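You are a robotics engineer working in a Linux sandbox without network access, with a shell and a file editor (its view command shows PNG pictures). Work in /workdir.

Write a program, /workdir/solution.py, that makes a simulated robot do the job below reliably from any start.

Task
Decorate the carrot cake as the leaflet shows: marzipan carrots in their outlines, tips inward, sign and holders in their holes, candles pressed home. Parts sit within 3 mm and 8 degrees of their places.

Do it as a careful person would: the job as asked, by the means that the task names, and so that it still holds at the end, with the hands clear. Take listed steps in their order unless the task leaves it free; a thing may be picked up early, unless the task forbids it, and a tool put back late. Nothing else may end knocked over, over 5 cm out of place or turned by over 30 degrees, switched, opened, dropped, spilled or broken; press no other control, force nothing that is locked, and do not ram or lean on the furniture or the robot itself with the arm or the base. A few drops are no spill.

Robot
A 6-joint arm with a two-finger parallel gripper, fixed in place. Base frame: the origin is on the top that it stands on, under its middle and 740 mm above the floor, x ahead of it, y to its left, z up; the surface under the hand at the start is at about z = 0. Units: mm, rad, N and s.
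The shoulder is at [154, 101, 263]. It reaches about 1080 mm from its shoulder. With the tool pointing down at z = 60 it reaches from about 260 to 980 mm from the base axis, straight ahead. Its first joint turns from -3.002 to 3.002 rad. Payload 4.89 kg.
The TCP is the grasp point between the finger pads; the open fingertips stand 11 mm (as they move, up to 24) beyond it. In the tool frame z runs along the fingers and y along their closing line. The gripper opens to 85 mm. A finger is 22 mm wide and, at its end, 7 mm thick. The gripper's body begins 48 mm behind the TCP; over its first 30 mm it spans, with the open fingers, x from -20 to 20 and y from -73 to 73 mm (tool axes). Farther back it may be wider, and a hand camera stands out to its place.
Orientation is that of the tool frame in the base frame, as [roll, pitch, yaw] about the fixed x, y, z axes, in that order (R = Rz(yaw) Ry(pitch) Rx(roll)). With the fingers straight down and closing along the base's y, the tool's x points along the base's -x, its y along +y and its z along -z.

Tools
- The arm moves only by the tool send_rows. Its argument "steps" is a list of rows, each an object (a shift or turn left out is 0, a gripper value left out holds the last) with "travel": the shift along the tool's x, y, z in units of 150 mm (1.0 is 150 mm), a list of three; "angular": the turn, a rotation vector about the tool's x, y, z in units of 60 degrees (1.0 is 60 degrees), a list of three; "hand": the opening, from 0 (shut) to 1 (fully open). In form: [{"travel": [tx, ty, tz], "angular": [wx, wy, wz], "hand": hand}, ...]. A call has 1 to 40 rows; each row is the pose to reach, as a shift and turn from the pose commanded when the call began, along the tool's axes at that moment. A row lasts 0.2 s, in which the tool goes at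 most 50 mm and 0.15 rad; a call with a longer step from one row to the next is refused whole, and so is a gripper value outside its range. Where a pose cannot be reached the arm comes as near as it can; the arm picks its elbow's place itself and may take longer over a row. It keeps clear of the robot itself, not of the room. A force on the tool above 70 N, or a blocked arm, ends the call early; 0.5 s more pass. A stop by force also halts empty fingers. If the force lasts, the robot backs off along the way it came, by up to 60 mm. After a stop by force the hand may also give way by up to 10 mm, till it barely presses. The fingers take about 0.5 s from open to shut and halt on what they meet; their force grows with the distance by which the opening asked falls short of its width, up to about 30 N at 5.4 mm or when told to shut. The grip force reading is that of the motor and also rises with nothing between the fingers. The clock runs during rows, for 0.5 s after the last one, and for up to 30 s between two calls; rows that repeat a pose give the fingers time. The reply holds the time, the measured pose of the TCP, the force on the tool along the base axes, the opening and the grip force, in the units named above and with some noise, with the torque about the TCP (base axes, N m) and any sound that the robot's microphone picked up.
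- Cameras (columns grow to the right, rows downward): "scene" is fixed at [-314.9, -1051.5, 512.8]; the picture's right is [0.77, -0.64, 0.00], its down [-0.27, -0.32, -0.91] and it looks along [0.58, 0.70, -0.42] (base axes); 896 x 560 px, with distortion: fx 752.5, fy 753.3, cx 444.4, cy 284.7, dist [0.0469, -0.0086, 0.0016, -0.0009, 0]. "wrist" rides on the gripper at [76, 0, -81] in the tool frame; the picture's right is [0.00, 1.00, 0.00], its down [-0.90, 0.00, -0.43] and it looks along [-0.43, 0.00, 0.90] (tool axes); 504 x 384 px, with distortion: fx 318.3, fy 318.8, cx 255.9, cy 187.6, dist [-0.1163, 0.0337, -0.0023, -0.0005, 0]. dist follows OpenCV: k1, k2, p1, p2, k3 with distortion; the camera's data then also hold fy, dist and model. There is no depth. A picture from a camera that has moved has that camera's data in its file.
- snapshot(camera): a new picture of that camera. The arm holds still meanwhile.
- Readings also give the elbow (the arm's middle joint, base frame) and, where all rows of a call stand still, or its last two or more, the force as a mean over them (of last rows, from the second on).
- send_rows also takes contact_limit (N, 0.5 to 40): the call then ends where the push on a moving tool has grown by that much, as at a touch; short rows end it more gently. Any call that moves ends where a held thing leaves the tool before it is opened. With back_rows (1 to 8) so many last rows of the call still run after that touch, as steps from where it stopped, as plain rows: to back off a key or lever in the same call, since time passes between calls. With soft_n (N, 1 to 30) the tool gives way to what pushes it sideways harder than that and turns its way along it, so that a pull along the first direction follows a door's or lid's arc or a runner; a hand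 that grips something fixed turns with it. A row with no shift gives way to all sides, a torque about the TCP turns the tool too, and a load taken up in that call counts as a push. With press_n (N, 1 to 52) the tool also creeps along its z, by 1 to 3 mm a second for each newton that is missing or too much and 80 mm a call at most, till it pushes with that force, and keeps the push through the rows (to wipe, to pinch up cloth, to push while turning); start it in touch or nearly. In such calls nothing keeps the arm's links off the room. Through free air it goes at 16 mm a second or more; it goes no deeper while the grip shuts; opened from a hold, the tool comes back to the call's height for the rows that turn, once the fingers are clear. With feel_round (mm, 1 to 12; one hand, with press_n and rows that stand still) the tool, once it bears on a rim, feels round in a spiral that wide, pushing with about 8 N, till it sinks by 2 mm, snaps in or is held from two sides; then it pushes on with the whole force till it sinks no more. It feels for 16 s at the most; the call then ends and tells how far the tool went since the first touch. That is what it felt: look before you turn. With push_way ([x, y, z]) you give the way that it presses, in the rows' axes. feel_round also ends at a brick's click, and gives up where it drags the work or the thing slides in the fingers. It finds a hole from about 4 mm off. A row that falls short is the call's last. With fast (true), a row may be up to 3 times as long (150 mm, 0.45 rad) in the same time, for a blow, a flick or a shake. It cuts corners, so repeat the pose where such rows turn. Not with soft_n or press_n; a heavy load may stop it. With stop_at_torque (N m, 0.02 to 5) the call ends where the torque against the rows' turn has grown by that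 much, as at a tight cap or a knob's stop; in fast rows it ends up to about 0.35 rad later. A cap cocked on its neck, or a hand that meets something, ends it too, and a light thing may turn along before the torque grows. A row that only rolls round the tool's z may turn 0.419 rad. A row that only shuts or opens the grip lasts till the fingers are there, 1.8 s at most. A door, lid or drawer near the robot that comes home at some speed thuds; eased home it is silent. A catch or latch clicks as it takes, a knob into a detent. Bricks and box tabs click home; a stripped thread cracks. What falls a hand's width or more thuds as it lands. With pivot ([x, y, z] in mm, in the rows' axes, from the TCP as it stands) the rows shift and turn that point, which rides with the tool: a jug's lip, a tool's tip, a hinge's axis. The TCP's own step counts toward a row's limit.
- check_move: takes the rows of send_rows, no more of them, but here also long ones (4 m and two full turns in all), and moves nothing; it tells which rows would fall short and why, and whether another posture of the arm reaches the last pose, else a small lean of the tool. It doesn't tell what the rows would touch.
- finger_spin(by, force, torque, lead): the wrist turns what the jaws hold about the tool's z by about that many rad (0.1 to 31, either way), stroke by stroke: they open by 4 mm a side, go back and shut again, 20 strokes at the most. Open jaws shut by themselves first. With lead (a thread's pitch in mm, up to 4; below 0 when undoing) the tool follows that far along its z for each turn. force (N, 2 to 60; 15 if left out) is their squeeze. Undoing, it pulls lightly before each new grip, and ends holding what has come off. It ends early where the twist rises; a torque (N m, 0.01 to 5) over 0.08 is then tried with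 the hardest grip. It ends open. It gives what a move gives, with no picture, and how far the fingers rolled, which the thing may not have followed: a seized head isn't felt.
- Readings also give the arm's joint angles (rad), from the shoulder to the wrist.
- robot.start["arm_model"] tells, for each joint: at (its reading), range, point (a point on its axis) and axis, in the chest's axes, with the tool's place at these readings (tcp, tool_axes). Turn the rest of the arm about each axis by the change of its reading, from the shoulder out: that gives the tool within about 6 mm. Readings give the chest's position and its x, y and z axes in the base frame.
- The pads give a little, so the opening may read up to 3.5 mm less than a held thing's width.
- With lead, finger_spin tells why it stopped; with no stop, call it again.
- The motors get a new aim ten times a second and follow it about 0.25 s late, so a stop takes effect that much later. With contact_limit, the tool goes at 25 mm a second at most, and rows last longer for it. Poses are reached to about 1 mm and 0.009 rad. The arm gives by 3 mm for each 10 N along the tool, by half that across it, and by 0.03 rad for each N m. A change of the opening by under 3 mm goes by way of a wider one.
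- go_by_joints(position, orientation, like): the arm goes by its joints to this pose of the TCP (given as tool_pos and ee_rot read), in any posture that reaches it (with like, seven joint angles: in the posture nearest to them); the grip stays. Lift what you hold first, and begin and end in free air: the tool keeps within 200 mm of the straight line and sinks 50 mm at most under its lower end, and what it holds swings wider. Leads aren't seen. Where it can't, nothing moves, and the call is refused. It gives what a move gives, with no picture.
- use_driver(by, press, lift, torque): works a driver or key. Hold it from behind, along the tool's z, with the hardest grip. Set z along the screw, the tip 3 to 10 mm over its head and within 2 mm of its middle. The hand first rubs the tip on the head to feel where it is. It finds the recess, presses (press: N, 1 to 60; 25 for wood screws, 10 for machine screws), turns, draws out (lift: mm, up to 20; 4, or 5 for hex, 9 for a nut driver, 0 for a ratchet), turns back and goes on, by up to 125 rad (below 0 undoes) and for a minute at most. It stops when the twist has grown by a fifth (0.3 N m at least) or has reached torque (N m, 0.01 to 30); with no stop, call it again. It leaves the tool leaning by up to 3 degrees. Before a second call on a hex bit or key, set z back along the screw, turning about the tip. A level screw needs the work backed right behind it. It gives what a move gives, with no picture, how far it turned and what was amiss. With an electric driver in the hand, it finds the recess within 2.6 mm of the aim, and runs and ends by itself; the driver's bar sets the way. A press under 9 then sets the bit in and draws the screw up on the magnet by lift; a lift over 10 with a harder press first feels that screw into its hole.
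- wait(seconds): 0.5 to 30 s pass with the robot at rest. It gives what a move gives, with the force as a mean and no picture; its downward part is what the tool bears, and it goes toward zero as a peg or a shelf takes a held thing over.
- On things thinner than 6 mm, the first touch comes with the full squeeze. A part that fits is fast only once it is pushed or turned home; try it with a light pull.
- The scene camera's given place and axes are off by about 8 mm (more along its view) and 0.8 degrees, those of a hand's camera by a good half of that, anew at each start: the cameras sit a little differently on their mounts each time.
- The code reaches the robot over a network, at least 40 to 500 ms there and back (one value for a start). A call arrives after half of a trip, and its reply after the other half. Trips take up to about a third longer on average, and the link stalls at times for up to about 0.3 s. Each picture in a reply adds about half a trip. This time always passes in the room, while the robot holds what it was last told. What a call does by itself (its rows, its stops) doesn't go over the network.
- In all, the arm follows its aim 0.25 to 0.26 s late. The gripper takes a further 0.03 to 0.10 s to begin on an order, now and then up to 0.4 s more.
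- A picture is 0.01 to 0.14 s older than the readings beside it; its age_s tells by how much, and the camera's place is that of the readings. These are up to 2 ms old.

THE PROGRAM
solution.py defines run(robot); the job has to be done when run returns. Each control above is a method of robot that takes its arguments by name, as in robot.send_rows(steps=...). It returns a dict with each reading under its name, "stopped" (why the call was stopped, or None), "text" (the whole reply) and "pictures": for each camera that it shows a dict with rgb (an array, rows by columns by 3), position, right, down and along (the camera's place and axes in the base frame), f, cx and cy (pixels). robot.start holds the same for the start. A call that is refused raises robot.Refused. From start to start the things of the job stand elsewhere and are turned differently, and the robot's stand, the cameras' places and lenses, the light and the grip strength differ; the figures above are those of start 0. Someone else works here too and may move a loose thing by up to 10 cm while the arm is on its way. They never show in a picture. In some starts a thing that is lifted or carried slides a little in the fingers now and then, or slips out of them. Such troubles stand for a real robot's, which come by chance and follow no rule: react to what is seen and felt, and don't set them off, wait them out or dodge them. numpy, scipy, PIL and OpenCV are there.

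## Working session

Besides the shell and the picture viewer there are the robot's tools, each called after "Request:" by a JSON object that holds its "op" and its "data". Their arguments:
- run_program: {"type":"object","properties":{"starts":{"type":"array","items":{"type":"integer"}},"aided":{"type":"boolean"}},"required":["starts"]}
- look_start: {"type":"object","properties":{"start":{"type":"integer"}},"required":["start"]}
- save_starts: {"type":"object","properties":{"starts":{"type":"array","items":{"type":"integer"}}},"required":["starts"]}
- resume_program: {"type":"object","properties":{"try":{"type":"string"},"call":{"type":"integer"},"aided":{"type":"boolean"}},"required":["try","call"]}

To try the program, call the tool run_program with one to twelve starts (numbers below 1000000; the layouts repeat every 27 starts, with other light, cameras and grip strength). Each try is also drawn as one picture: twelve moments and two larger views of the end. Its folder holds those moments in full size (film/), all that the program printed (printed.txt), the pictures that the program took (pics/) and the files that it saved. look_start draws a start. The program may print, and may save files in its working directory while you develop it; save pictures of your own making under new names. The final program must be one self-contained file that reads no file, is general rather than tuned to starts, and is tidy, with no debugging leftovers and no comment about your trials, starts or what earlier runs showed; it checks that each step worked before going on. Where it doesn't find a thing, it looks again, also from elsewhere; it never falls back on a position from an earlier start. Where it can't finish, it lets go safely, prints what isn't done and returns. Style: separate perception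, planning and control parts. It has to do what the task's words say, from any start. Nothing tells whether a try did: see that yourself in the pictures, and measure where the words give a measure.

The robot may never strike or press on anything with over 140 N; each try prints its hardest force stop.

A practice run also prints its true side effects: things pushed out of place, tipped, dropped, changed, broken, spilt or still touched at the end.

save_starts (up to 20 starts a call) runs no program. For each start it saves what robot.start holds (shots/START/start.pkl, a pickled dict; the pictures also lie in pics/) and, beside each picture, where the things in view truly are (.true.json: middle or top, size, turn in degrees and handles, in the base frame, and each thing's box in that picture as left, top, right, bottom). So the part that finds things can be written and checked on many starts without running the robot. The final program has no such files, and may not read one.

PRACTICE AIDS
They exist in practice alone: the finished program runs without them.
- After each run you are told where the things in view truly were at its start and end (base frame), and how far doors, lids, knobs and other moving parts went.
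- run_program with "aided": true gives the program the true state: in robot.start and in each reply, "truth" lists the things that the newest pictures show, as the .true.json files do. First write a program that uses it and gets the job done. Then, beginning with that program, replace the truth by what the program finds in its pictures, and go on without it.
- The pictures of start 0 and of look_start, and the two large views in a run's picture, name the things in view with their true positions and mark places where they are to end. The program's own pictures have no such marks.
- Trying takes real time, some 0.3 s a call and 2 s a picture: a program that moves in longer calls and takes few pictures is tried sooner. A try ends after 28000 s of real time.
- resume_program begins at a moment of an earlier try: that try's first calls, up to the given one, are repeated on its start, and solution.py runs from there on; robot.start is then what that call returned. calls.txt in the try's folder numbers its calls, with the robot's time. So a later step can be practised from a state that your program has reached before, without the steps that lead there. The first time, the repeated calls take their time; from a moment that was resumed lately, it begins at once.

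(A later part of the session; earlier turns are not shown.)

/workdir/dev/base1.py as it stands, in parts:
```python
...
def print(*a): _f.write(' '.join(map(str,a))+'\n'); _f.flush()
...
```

```bash
cd /workdir && ls -la . src dev runs && cat src/00_head.py
```

```text
.:
total 52
drwxr-xr-x  8 agent agent  4096 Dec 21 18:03 .
drwxr-xr-x 22 root  root   4096 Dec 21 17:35 ..
drwxr-xr-x  2 agent agent  4096 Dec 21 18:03 dev
drwxr-xr-x  2 agent agent  4096 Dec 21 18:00 pics
drwxr-xr-x 10 agent agent  4096 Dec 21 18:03 runs
drwxr-xr-x 29 agent agent  4096 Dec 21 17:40 shots
-rw-r--r--  1 agent agent 13398 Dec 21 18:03 solution.py
drwxr-xr-x  2 agent agent  4096 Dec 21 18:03 src
drwxr-xr-x  3 agent agent  4096 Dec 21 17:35 start0

dev:
total 64
drwxr-xr-x 2 agent agent 4096 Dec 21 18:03 .
drwxr-xr-x 8 agent agent 4096 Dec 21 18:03 ..
-rw-r--r-- 1 agent agent 2052 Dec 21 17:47 ba0.py
-rw-r--r-- 1 agent agent 2510 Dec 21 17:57 ba1.py
-rw-r--r-- 1 agent agent 2200 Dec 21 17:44 base0.py
-rw-r--r-- 1 agent agent 2641 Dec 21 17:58 base1.py
-rw-r--r-- 1 agent agent  453 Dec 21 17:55 crops.py
-rw-r--r-- 1 agent agent 1518 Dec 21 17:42 ex1.py
-rw-r--r-- 1 agent agent 1260 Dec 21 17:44 ex2.py
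-rw-r--r-- 1 agent agent 1927 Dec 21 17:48 ex3.py
-rw-r--r-- 1 agent agent 1377 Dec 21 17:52 ex4.py
-rw-r--r-- 1 agent agent 1631 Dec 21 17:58 ex5.py
-rw-r--r-- 1 agent agent  704 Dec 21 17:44 mont.py
-rw-r--r-- 1 agent agent 1333 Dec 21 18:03 probe.py
-rw-r--r-- 1 agent agent 1453 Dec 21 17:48 rect0.py
-rw-r--r-- 1 agent agent 1572 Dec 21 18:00 t.py

runs:
total 40
drwxr-xr-x 10 agent agent 4096 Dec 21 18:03 .
drwxr-xr-x  8 agent agent 4096 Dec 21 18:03 ..
drwxr-xr-x  3 agent agent 4096 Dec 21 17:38 002_start1
drwxr-xr-x  4 agent agent 4096 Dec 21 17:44 004_start0
drwxr-xr-x  4 agent agent 4096 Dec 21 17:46 005_start0
drwxr-xr-x  4 agent agent 4096 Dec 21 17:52 006_start25
drwxr-xr-x  4 agent agent 4096 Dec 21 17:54 007_start20
drwxr-xr-x  4 agent agent 4096 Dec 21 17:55 007_start8
drwxr-xr-x  4 agent agent 4096 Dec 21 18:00 008_start8
drwxr-xr-x  4 agent agent 4096 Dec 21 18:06 009_start0

src:
total 28
drwxr-xr-x 2 agent agent 4096 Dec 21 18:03 .
drwxr-xr-x 8 agent agent 4096 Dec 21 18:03 ..
-rw-r--r-- 1 agent agent 5153 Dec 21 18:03 00_head.py
-rw-r--r-- 1 agent agent 2720 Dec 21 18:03 10_hand.py
-rw-r--r-- 1 agent agent 4192 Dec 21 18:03 30_plan_arm.py
"""Decorates the carrot cake in the leaflet's order: carrots, holders, sign, candles.

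The file has five parts: geometry, the shapes of things, perception, planning and control, and ends
with the job itself. Lengths are in mm, angles in rad, and a pose is a 4 x 4 matrix.
"""
from dataclasses import dataclass, field
from functools import lru_cache
from itertools import product

import cv2
import numpy as np
from scipy import ndimage
from scipy.optimize import least_squares
from scipy.spatial.transform import Rotation

# ======================================================================================
# Geometry
# ======================================================================================

X, Y, Z = np.eye(3)
DEG = np.pi / 180


def unit(v):
    v = np.asarray(v, float)
    return v / np.maximum(np.linalg.norm(v, axis=-1, keepdims=True), 1e-9)


def dot(a, b):
    return np.sum(a * b, axis=-1)


def pose_of(rotation, position):
    """Pose(s) from rotation matrices and positions, which broadcast."""
    rotation, position = np.asarray(rotation, float), np.asarray(position, float)
    pose = np.zeros(np.broadcast_shapes(rotation.shape[:-2], position.shape[:-1]) + (4, 4))
    pose[..., :3, :3], pose[..., :3, 3], pose[..., 3, 3] = rotation, position, 1
    return pose


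def shift(vector):
    return pose_of(np.eye(3), vector)


def turn(axis, angle=1.0):
    """Turn(s) about an axis through the origin; without an angle, the axis is a rotation vector."""
    vector = np.asarray(angle, float)[..., None] * np.asarray(axis, float)
    matrix = Rotation.from_rotvec(vector.reshape(-1, 3)).as_matrix()
    return pose_of(matrix.reshape(vector.shape + (3,)), np.zeros(3))


def inverse(pose):
    rotation = np.swapaxes(pose[..., :3, :3], -1, -2)
    return pose_of(rotation, -(rotation @ pose[..., :3, 3:])[..., 0])


def carry(pose, points):
    """Points of a frame, given in the frame in which its pose is given."""
    points = np.asarray(points, float)
    if points.ndim == 1:
        return pose[..., :3, :3] @ points + pose[..., :3, 3]
    return points @ np.swapaxes(pose[..., :3, :3], -1, -2) + pose[..., None, :3, 3]


def nudged(pose, step):
    """The pose, shifted by step[:3] and turned by step[3:], both in its own axes."""
    return pose @ shift(step[:3]) @ turn(step[3:6])


def rotation_vector(pose):
    return Rotation.from_matrix(pose[..., :3, :3]).as_rotvec()


def angle_between(a, b):
    return np.arccos(np.clip(dot(unit(a), unit(b)), -1, 1))


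def gap(a, b):
    return float(np.linalg.norm(np.asarray(a) - b))


def frame_along(z_axis, position):
    """A pose with the given z axis and a level y axis."""
    z_axis = unit(z_axis)
    y_axis = unit(np.cross(Z, z_axis)) if abs(z_axis[2]) < 0.9999 else Y
    return pose_of(np.stack([np.cross(y_axis, z_axis), y_axis, z_axis], axis=1), position)


def grid(*axes):
    return np.array(list(product(*axes)), float)


def corners(low, high):
    return grid(*zip(low, high))


def circle(radius, height=0.0, count=24):
    angle = np.arange(count) * 2 * np.pi / count
    return np.stack([radius * np.cos(angle), radius * np.sin(angle), np.full(count, height)], axis=1)


def lathe(*stations):
    """Points on circles round z, one for each (radius, height)."""
    return np.concatenate([circle(radius, height) for radius, height in stations])


def beads(start, end, radius, count):
    """A row of spheres (x, y, z, radius)."""
    return np.c_[np.linspace(start, end, count), np.full(count, float(radius))]


class Solid:
    """A box (three half sizes) or a cylinder round z (radius and half length)."""

    def __init__(self, pose, half):
        self.pose, self.half = pose, np.asarray(half, float)

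    @classmethod
    def box(cls, frame, low, high):
        return cls(frame @ shift(np.add(low, high) / 2), np.subtract(high, low) / 2)

    @classmethod
    def cylinder(cls, frame, radius, low, high):
        return cls(frame @ shift([0, 0, (low + high) / 2]), [radius, (high - low) / 2])

    def moved(self, frame):
        return Solid(frame @ self.pose, self.half)

    def distance(self, points):
        """Signed distance of points from the surface."""
        local = np.abs((points - self.pose[:3, 3]) @ self.pose[:3, :3])
        x, y, z = local[..., 0], local[..., 1], local[..., 2]
        sides = (x, y, z) if len(self.half) == 3 else (np.hypot(x, y), z)
        over = [side - half for side, half in zip(sides, self.half)]
        outside = np.sqrt(sum(np.maximum(o, 0) ** 2 for o in over))
        return outside + np.minimum(np.maximum.reduce(over), 0)


def distance_to(solids, points, within=np.inf):
    """Distance of points from the nearest solid; distances above `within` may be cut off there."""
    points = np.asarray(points, float)
    nearest = np.full(points.shape[:-1], float(within))
    if not nearest.size:
        return nearest
    flat = points.reshape(-1, 3)
    low, high = flat.min(axis=0), flat.max(axis=0)
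    for solid in solids:
        if solid.distance((low + high) / 2) - gap(low, high) / 2 < within:
            nearest = np.minimum(nearest, solid.distance(points))
    return nearest
```

```bash
cd /workdir && cat src/10_hand.py src/30_plan_arm.py dev/probe.py dev/base1.py dev/ba1.py dev/mont.py
```

```text
# ======================================================================================
# Shapes: the robot
# ======================================================================================

FULL_OPENING = 85.0
PAD_HALF_WIDTH = 11.0
PAD_LENGTH = 37.5
CAMERA_MOUNT = shift([76.9, 0, -82.9]) @ turn(Y, -25.5 * DEG) @ turn(Z, 90 * DEG)
TOOL_DOWN = turn(Y, np.pi)
ROBOT_STAND = [Solid.box(np.eye(4), [-120, -220, 60], [160, 120, 100]),
               Solid.cylinder(np.eye(4), 125, 0, 60),
               Solid.cylinder(shift([60, 0, 0]), 76, 100, 330),
               Solid.cylinder(shift([-75, -180, 0]), 30, 100, 1200)]


def fingertip(opening):
    """How far the fingertips stand beyond the TCP."""
    return 23.9 - 57 + np.sqrt(57 ** 2 - (opening / 2 - 6.5) ** 2)


def both_fingers(points):
    return np.concatenate([points, points * np.r_[1, -1, np.ones(points.shape[1] - 2)]])


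def finger_boxes(opening):
    """Pad, finger and knuckle on the tool's +y side, as (low, high) corners."""
    inner, tip = opening / 2, fingertip(opening)
    return [([-PAD_HALF_WIDTH, inner, tip - PAD_LENGTH], [PAD_HALF_WIDTH, inner + 7, tip]),
            ([-PAD_HALF_WIDTH, inner + 7, tip - PAD_LENGTH], [PAD_HALF_WIDTH, inner + 13.5, tip - 6]),
            ([-15, inner, tip - 58], [15, inner + 31, tip - PAD_LENGTH])]


@lru_cache(maxsize=None)
def finger_points(opening):
    """Points on the surface of both fingers; the tips' eight corners come first."""
    inner, tip = opening / 2, fingertip(opening)
    across, edges = np.linspace(-PAD_HALF_WIDTH, PAD_HALF_WIDTH, 7), [-PAD_HALF_WIDTH, PAD_HALF_WIDTH]
    levels = tip - np.array([6, 11, 17, 23, 30, 37])
    rest = np.concatenate([grid(across[1:-1], [inner, inner + 7], [tip]),
                           grid(across[::2], [inner + 13.5], levels),
                           grid(edges, [inner, inner + 7], levels)])
    return np.concatenate([both_fingers(grid(edges, [inner, inner + 7], [tip])), both_fingers(rest)])


@lru_cache(maxsize=None)
def hand_spheres(opening):
    """Spheres that cover the hand behind its fingers, camera included."""
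    inner, tip = opening / 2, fingertip(opening)
    knuckle, elbow = [inner + 24, tip - 48], [55 + 0.08 * opening, -67 - 0.22 * opening]
    side = [beads([x, inner + 8, tip - 45], [x, *knuckle], 9, 3) for x in (-8, 8)]
    side += [beads([x, *knuckle], [x, *elbow], 10, 5) for x in (-8, 8)]
    side += [beads([0, 12, -66], [0, 24, -84], 23, 2), beads([0, inner + 8, tip - 58], [0, 14, -75], 17, 2),
             beads([-42, 8, -91], [-42, 8, -108], 17, 2), beads([79, 7, -98], [58, 0, -113], 20, 2)]
    return np.concatenate([both_fingers(np.concatenate(side)), beads([0, 0, -118], [0, 0, -178], 42, 3)])


# ======================================================================================
# Planning
# ======================================================================================


class Kinematics:
    """Closed-form kinematics of the arm in its elbow-up posture."""

    def __init__(self, start):
        model = start["arm_model"]
        joints = [0, 1, 3, 4, 5, 6]
        point, axis = np.array(model["point"])[joints], np.array(model["axis"])[joints]
        self.low, self.high = np.array(model["range"])[joints].T + [[0.06], [-0.06]]
        self.low[4], self.high[4] = 25 * DEG, 155 * DEG
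        self.root = point[0] + start["chest position"]
        self.upper_side, self.fore_side, self.wrist_side = (point[[1, 2, 4]] - point[0]) @ axis[1]
        self.upper = np.linalg.norm(np.cross(point[2] - point[1], axis[1]))
        self.fore = gap(point[3], point[2])
        self.wrist = abs((point[5] - point[4]) @ axis[4])
        self.tool = (np.array(model["tcp"]) - point[4]) @ axis[5]

    @staticmethod
    def _heading(angle):
        """The level unit vectors along and beside the arm's plane."""
        cos, sin, zero = np.cos(angle), np.sin(angle), np.zeros_like(angle)
        return np.stack([cos, sin, zero], axis=-1), np.stack([-sin, cos, zero], axis=-1)

    def joints(self, poses):
        """Joint angles for tool poses, and whether each is in reach."""
        x_axis, z_axis = poses[..., :3, 0], poses[..., :3, 2]
        wrist = poses[..., :3, 3] - self.tool * z_axis - self.root
        side = self.wrist_side / np.maximum(np.hypot(wrist[..., 0], wrist[..., 1]), 1e-6)
        q0 = np.arctan2(wrist[..., 1], wrist[..., 0]) - np.arcsin(np.minimum(side, 1))
        ahead, beside = self._heading(q0)
        q4 = angle_between(z_axis, beside)
        link = unit(np.cross(z_axis, beside))
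        end = wrist - self.wrist * link
        out, up = dot(end, ahead), end[..., 2]
        bend = (out ** 2 + up ** 2 - self.upper ** 2 - self.fore ** 2) / (2 * self.upper * self.fore)
        q2 = np.arccos(np.clip(bend, -1, 1))
        q1 = np.arctan2(out, up) - np.arctan2(self.fore * np.sin(q2), self.upper + self.fore * np.cos(q2))
        q3 = q1 + q2 - np.arctan2(-link[..., 2], dot(link, ahead))
        q5 = np.arctan2(dot(x_axis, np.cross(link, z_axis)), -dot(x_axis, link))
        q = np.stack([q0, q1, q2, q3, q4, q5], axis=-1)
        return q, (side < 0.9) & (bend < 0.97) & np.all((q > self.low) & (q < self.high), axis=-1)

    def _chain(self, q):
        ahead, beside = self._heading(q[..., 0])
        _, q1, q2, q3, q4, q5 = np.moveaxis(q[..., None], -2, 0)
        elbow = self.root + self.upper * (np.sin(q1) * ahead + np.cos(q1) * Z)
        end = elbow + self.fore * (np.sin(q1 + q2) * ahead + np.cos(q1 + q2) * Z)
        link = np.cos(q1 + q2 - q3) * ahead - np.sin(q1 + q2 - q3) * Z
        z_axis = np.sin(q4) * np.cross(beside, link) + np.cos(q4) * beside
        x_axis = np.sin(q5) * np.cross(link, z_axis) - np.cos(q5) * link
        return beside, elbow, end, link, x_axis, z_axis

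    def poses(self, q):
        beside, _, end, link, x_axis, z_axis = self._chain(q)
        position = end + self.wrist_side * beside + self.wrist * link + self.tool * z_axis
        return pose_of(np.stack([x_axis, np.cross(z_axis, x_axis), z_axis], axis=-1), position)

    def spheres(self, q):
        """Centres and radii of spheres that cover the links from the upper arm to the wrist."""
        beside, elbow, end, link, _, z_axis = self._chain(q)
        upper, fore, wrist = (side * beside for side in (self.upper_side, self.fore_side, self.wrist_side))
        centre = end + wrist + self.wrist * link
        limbs = [((self.root + elbow) / 2 + upper, elbow + upper, 58, 4),
                 (elbow + fore, end + fore, 42, 14),
                 (end + fore - 22 * beside, end + wrist, 44, 5),
                 (end + wrist - 22 * link, centre, 44, 4),
                 (centre - 22 * z_axis, centre + 50 * z_axis, 44, 3)]
        centres = np.concatenate([np.linspace(a, b, count, axis=-2) for a, b, _, count in limbs], axis=-2)
        return centres, np.concatenate([np.full(count, radius) for _, _, radius, count in limbs])

import pickle,re
def run(robot):
    K=Kinematics(robot.start); rng=np.random.default_rng(0)
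    def pose(r): return pose_of(Rotation.from_euler('xyz',r['ee_rot']).as_matrix(),r['tool_pos'])
    T0=pose(robot.start); q0,ok=K.joints(T0); print(q0,robot.start['joint angles'])
    out=[]
    for k in range(260):
        while True:
            if k%2: p=[rng.uniform(0,260),rng.uniform(-330,200),rng.uniform(25,60)]
            else: p=[rng.uniform(-100,150),rng.uniform(-750,-260),rng.uniform(25,200)]
            a=rng.uniform(0,2*np.pi)
            T=shift(p)@turn([np.cos(a),np.sin(a),0],rng.uniform(0,1.1))@turn(Z,rng.uniform(-np.pi,np.pi))@TOOL_DOWN
            q,ok=K.joints(T)
            if not ok: continue
            far=T@shift([0,0,-60]); far[:3,3]+=[170,-30 if p[1]<-200 else 0,40]
            qf,ok=K.joints(far)
            if ok and abs(qf[5]-q[5])<1.5: break
        Q=np.concatenate([np.linspace(q0,qf,7)[1:],np.linspace(qf,q,35)[1:]])
        P=inverse(T0)@K.poses(Q)
        hand=[0.35,1.0][k%4//2]
        try: c=robot.check_move(steps=[dict(travel=(x[:3,3]/150).tolist(),angular=(rotation_vector(x)/(np.pi/3)).tolist(),hand=hand) for x in P])
        except robot.Refused as e: out.append((Q,'refused '+str(e),hand)); continue
        out.append((Q,c['text'],hand))
    pickle.dump(out,open('probe.pkl','wb'))
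import numpy as np, pickle, os, time
from scipy.spatial.transform import Rotation as Rot
np.set_printoptions(suppress=True,linewidth=200)
pi=np.pi
def rpy(r): return Rot.from_euler('xyz', r).as_matrix()
def unit(v): v=np.asarray(v,float); return v/np.linalg.norm(v)
def down(yaw, tilt=0.0):
    x=np.array([np.cos(yaw),np.sin(yaw),0]); z=np.array([0,0,-1.0]); y=np.cross(z,x)
    return np.stack([x,y,z],1)@Rot.from_rotvec([0,tilt,0]).as_matrix()
_f=open('log.txt','w')
def print(*a): _f.write(' '.join(map(str,a))+'\n'); _f.flush()
class A:
    def __init__(s,robot):
        s.r=robot; s.last=robot.start; s.hand=min(1,s.last['opening']/85); s.log=[]; s.T=s.last.get('truth')
    def meas(s): return np.array(s.last['tool_pos']), rpy(s.last['ee_rot'])
    def go(s,p,R=None,hand=None,step=40,astep=0.13,hold=0,tag='',fine=0,**kw):
        p0,R0=s.meas()
        p=np.array(p,float); R=R0 if R is None else R
        if hand is not None: s.hand=hand/85
        rv=Rot.from_matrix(R0.T@R).as_rotvec(); d=R0.T@(p-p0)
        n=int(max(1,np.ceil(np.linalg.norm(d)/step),np.ceil(np.linalg.norm(rv)/astep)))
        rows=[dict(travel=(d*k/n/150).tolist(),angular=(rv*k/n/(np.pi/3)).tolist(),hand=s.hand) for k in range(1,n+1)]
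        rows+= [rows[-1]]*hold
        s.last=s.r.send_rows(steps=rows,**kw)
        mp,mR=s.meas()
        s.pr(tag,'err',(mp-p).round(2),np.degrees(Rot.from_matrix(mR@R.T).as_rotvec()).round(2))
        if fine: s.go(p,R,tag='  fine',fine=fine-1)
        return s.last
    def pr(s,tag,*x):
        L=s.last
        extra=[l for l in L['text'].split('\n') if l.split(':')[0] not in('clock','tool_pos','ee_rot','force','ft_torque','opening','grasp_force','joint angles','elbow','chest position','chest axes',"joints allow a turn about the tool's z of")]
        print(tag,L['tool_pos'],*x,'F',L['force'],'o',L['opening'],L['grasp_force'],extra)
    def rel(s,d,**kw):
        p,R=s.meas(); return s.go(p+d,R,**kw)
    def grip(s,w,n=2,tag='grip'):
        s.hand=w/85; s.last=s.r.send_rows(steps=[dict(hand=s.hand)]*n); s.pr(tag)
    def snap(s,name,cam='wrist'):
        r=s.r.snapshot(camera=cam); s.log.append((name,r,s.last)); s.T=r.get('truth'); return r
    def tr(s,name,near):
        T=[t for t in s.T if name in t['name']]
        t=min(T,key=lambda t:np.linalg.norm(np.array(t['centre'][:2])-near[:2])); print('TRUTH',{k:v for k,v in t.items() if k not in('box','size')}); return t
    def save(s,fn='log.pkl'): pickle.dump(s.log,open(fn,'wb'))
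    def lookat(s,target,yaw,tilt,dist):
        R=down(yaw,tilt); c=np.array([76,0,-81.]); a=unit([-0.43,0,0.90])
        return np.array(target)-R@(c+a*dist),R
import pickle,numpy as np,cv2
from scipy.spatial.transform import Rotation as Rot
from scipy.optimize import least_squares
np.set_printoptions(suppress=True,linewidth=200)
def proj(p,X,cal):
    R=np.stack([p['right'],p['down'],p['along']],1); 
    R2=R@Rot.from_rotvec(cal[3:6]).as_matrix(); t=p['position']+R@cal[:3]
    c=(X-t)@R2; x=c[:,0]/c[:,2];y=c[:,1]/c[:,2]; r=x*x+y*y;k1,k2,p1,p2,k3=p['dist']
    g=1+k1*r+k2*r*r
    return np.stack([p['cx']+p['f']*(x*g+2*p1*x*y+p2*(r+2*x*x)),p['cy']+p['fy']*(y*g+p1*(r+2*y*y)+2*p2*x*y)],1)
M=np.array([[-38.18,-38.18,0],[-38.18,38.18,0],[38.18,38.18,0],[38.18,-38.18,0],[64,-18,0],[64,18,0]])
def calib(run,verbose=True):
    LL=pickle.load(open(f'runs/{run}/log.pkl','rb'))
    L=[r['pictures']['wrist'] for n,r,l in LL if n=='cake']
    t=[t for t in LL[0][1]['truth'] if t['name']=='carrot cake'][0]
    x0=np.r_[np.zeros(6),t['centre'][:2],78,0,0,np.radians(t['yaw']+90)]
    W=lambda x: M@Rot.from_rotvec(x[9:12]).as_matrix().T+x[6:9]
    obs=[]
    for p in L:
        im=p['rgb'].astype(float); o=(im[...,0]-im[...,2])/(im.sum(2)+1); 
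        m=((o>0.2)&(im[...,0]>im[...,1]*1.25)).astype(np.uint8)
        cs,_=cv2.findContours(m,cv2.RETR_EXTERNAL,cv2.CHAIN_APPROX_NONE)
        C=np.array([cv2.fitEllipse(c)[0] for c in cs if 60<cv2.contourArea(c)<700])
        u=proj(p,W(x0),np.zeros(6)); d=np.linalg.norm(u[:,None]-C[None],axis=2)
        obs.append((C[d.argmin(1)],d.min(1)<20))
    r=least_squares(lambda x:np.concatenate([(proj(p,W(x),x[:6])-o)[k].ravel() for p,(o,k) in zip(L,obs)]),x0,loss='soft_l1',f_scale=0.3)
    if verbose:
        print(run,r.x[:6].round(4),'cake err',(r.x-x0)[6:].round(3),np.std(r.fun).round(2),'sd',(np.sqrt(np.diag(np.linalg.inv(r.jac.T@r.jac)))[:9]*0.15).round(3))
        D=[]
        for n,rr,l in LL:
            p=rr['pictures']['wrist']; R=Rot.from_euler('xyz',l['ee_rot']).as_matrix()
            D.append(np.r_[R.T@(p['position']-l['tool_pos']),R.T@p['along'],R.T@p['right']])
        D=np.array(D); print(D.mean(0).round(4),D.std(0).round(4))
    return r.x[:6]
if __name__=='__main__':
    for run in ('006_start25','007_start8','007_start20'): calib(run)
    for s in range(8):
        l=pickle.load(open(f'shots/{s}/start.pkl','rb')); p=l['pictures']['wrist']; R=Rot.from_euler('xyz',l['ee_rot']).as_matrix()
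        print(s,(R.T@(p['position']-l['tool_pos'])).round(1),(R.T@p['along']).round(3),p['f'],p['cx'],p['cy'],p['dist'], np.round(np.array(l['arm_model']['tcp'])+l['chest position']-l['tool_pos'],1))
import sys
from PIL import Image, ImageDraw
def mont(files,out,cols=3,scale=1):
    ims=[Image.open(f).convert('RGB') if isinstance(f,str) else Image.fromarray(f) for f in files]
    w=max(i.width for i in ims);h=max(i.height for i in ims)
    w=int(w*scale);h=int(h*scale)
    W=Image.new('RGB',(w*cols,h*((len(ims)+cols-1)//cols)))
    for k,i in enumerate(ims):
        j=i.resize((int(i.width*scale),int(i.height*scale)),Image.LANCZOS)
        if isinstance(files[k],str): ImageDraw.Draw(j).text((3,3),files[k].split('/')[-1],fill=(255,255,0))
        W.paste(j,((k%cols)*w,(k//cols)*h))
    W.save(out)
if __name__=='__main__':
    mont(sys.argv[4:],sys.argv[1],int(sys.argv[2]),float(sys.argv[3]))
```

```bash
cd /workdir && cat > /tmp/p.py <<'E'
import pickle,re,collections
out=pickle.load(open('runs/009_start0/probe.pkl','rb'))
c=collections.Counter(re.sub(r'[-\d\.]+','#',re.sub(r'(\d+, )+','',t))[:260] for _,t,_ in out)
for k,v in c.most_common(20): print(v,k)
for _,t,_ in out[:8]: print(t)
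E
python3 /tmp/p.py; cat runs/009_start0/printed.txt | head; ls shots/0 shots/0/pics; cat shots/0/pics/*scene.true.json | head -c 2500
```

```text
113 every row is in reach
54 would fall short: row # (row #: the arm would meet the robot's body; short by # mm and # rad; no clear posture reaches the last pose from here; it does with the tool turned by [#] rad about the base axes)
41 would fall short: row # (row #: the arm would meet the robot's body; short by # mm and # rad; no clear posture reaches the last pose from here)
30 would fall short: row # (row #: joint # at its end (# is at the shoulder); short by # mm and # rad; another posture of the arm reaches the last pose)
12 would fall short: row # (row #: joint # at its end (# is at the shoulder); short by # mm and # rad; no clear posture reaches the last pose from here; it does with the tool turned by [#] rad about the base axes)
7 would fall short: row # (row #: joint # at its end (# is at the shoulder); short by # mm and # rad; no clear posture reaches the last pose from here)
3 would fall short: row # (row #: the arm would meet the robot's body; short by # mm and # rad; another posture of the arm reaches the last pose)
would fall short: row 40 (row 40: the arm would meet the robot's body; short by 3.0 mm and 0.0 rad; no clear posture reaches the last pose from here; it does with the tool turned by [0.244, -0.035, 0.087] rad about the base axes)
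every row is in reach
every row is in reach
would fall short: row 30, 31, 32, 33, 34, 35, 36, 37, 38, 39, 40 (row 30: the arm would meet the robot's body; short by 4.0 mm and 0.0 rad; no clear posture reaches the last pose from here)
would fall short: row 31, 32, 33, 34, 35, 36, 37, 38, 39, 40 (row 31: the arm would meet the robot's body; short by 6.0 mm and 0.0 rad; no clear posture reaches the last pose from here; it does with the tool turned by [0.087, 0.244, 0.035] rad about the base axes)
would fall short: row 30, 31, 32, 33, 34, 35, 36, 37, 38, 39, 40 (row 30: the arm would meet the robot's body; short by 3.0 mm and 0.0 rad; no clear posture reaches the last pose from here)
every row is in reach
would fall short: row 40 (row 40: the arm would meet the robot's body; short by 8.0 mm and 0.0 rad; no clear posture reaches the last pose from here; it does with the tool turned by [-0.175, -0.122, 0.157] rad about the base axes)
[-0.7499413   0.03558821  1.84216265  1.87734664  1.5703629  -0.75053404] [-0.75, 0.035, 0.0, 1.843, 1.878, 1.571, -0.75]
shots/0:
pics
start.pkl

shots/0/pics:
000_scene.json
000_scene.png
000_scene.true.json
000_wrist.json
000_wrist.png
000_wrist.true.json
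{"time_s": 0.0, "things": [{"name": "carrot cake", "centre": [212.0, -470.0, 46.0], "size": [209.0, 209.0, 72.0], "yaw": -90.0, "tilt": 0, "foot_top_z": [10.0, 82.0], "box": [386, 301, 562, 430]}, {"name": "candle holder", "centre": [-37.0, -366.0, 8.0], "size": [16.0, 16.0, 33.0], "yaw": 68.0, "tilt": 90, "foot_top_z": [-2.0, 18.0], "box": [228, 417, 260, 433]}, {"name": "candle holder", "centre": [-14.0, -423.0, 17.0], "size": [16.0, 16.0, 33.0], "yaw": 20.0, "tilt": 180, "foot_top_z": [0.0, 33.0], "box": [280, 422, 296, 453]}, {"name": "candle holder", "centre": [330.0, -646.0, 18.0], "size": [16.0, 16.0, 33.0], "yaw": 18.0, "tilt": 92, "foot_top_z": [10.0, 27.0], "box": [642, 401, 674, 418]}, {"name": "candle holder", "centre": [73.0, -492.0, 18.0], "size": [16.0, 16.0, 33.0], "yaw": 50.0, "tilt": 92, "foot_top_z": [10.0, 27.0], "box": [376, 424, 407, 440]}, {"name": "marzipan carrot", "centre": [73.0, -430.0, 17.0], "size": [44.0, 16.0, 13.0], "yaw": -79.0, "tilt": 0, "foot_top_z": [10.0, 23.0], "box": [345, 402, 375, 419]}, {"name": "marzipan carrot", "centre": [220.0, -300.0, 17.0], "size": [44.0, 16.0, 13.0], "yaw": -173.0, "tilt": 0, "foot_top_z": [10.0, 24.0], "box": [381, 322, 407, 335]}, {"name": "marzipan carrot", "centre": [357.0, -175.0, 7.0], "size": [44.0, 16.0, 13.0], "yaw": -18.0, "tilt": 0, "foot_top_z": [0.0, 13.0], "box": [404, 273, 427, 284]}, {"name": "birthday sign", "centre": [309.0, -290.0, 48.0], "size": [70.0, 4.0, 76.0], "yaw": -90.0, "tilt": 2, "foot_top_z": [10.0, 86.0], "box": [423, 254, 457, 303]}, {"name": "birthday candle", "centre": [107.0, -680.0, 41.0], "size": [8.0, 8.0, 62.0], "yaw": 90.0, "tilt": 0, "foot_top_z": [10.0, 72.0], "box": [537, 458, 548, 510]}, {"name": "birthday candle", "centre": [162.0, -680.0, 41.0], "size": [8.0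, 8.0, 62.0], "yaw": 90.0, "tilt": 0, "foot_top_z": [10.0, 72.0], "box": [577, 434, 589, 484]}, {"name": "birthday candle", "centre": [217.0, -680.0, 41.0], "size": [8.0, 8.0, 62.0], "yaw": 90.0, "tilt": 0, "foot_top_z": [10.0, 72.0], "box": [613, 412, 626, 461]}, {"name": "birthday candle", "centre": [272.0, -680.0, 41.0], "size": [8.0, 8.0, 62.0], "yaw": 90.0, "tilt": 0, "foot_top_z": [10.0, 72.0], "box": [647, 392, 660, 439]}, {"name": "leaflet", "centre": [472.0, -470.0, 133.0], "size": [420.0, 193.0, 265.0], "yaw": -90.0, "tilt": 0, "foot_top_z": [0.0, 265.0], "box": [461, 107, 817, 418]}]}
```

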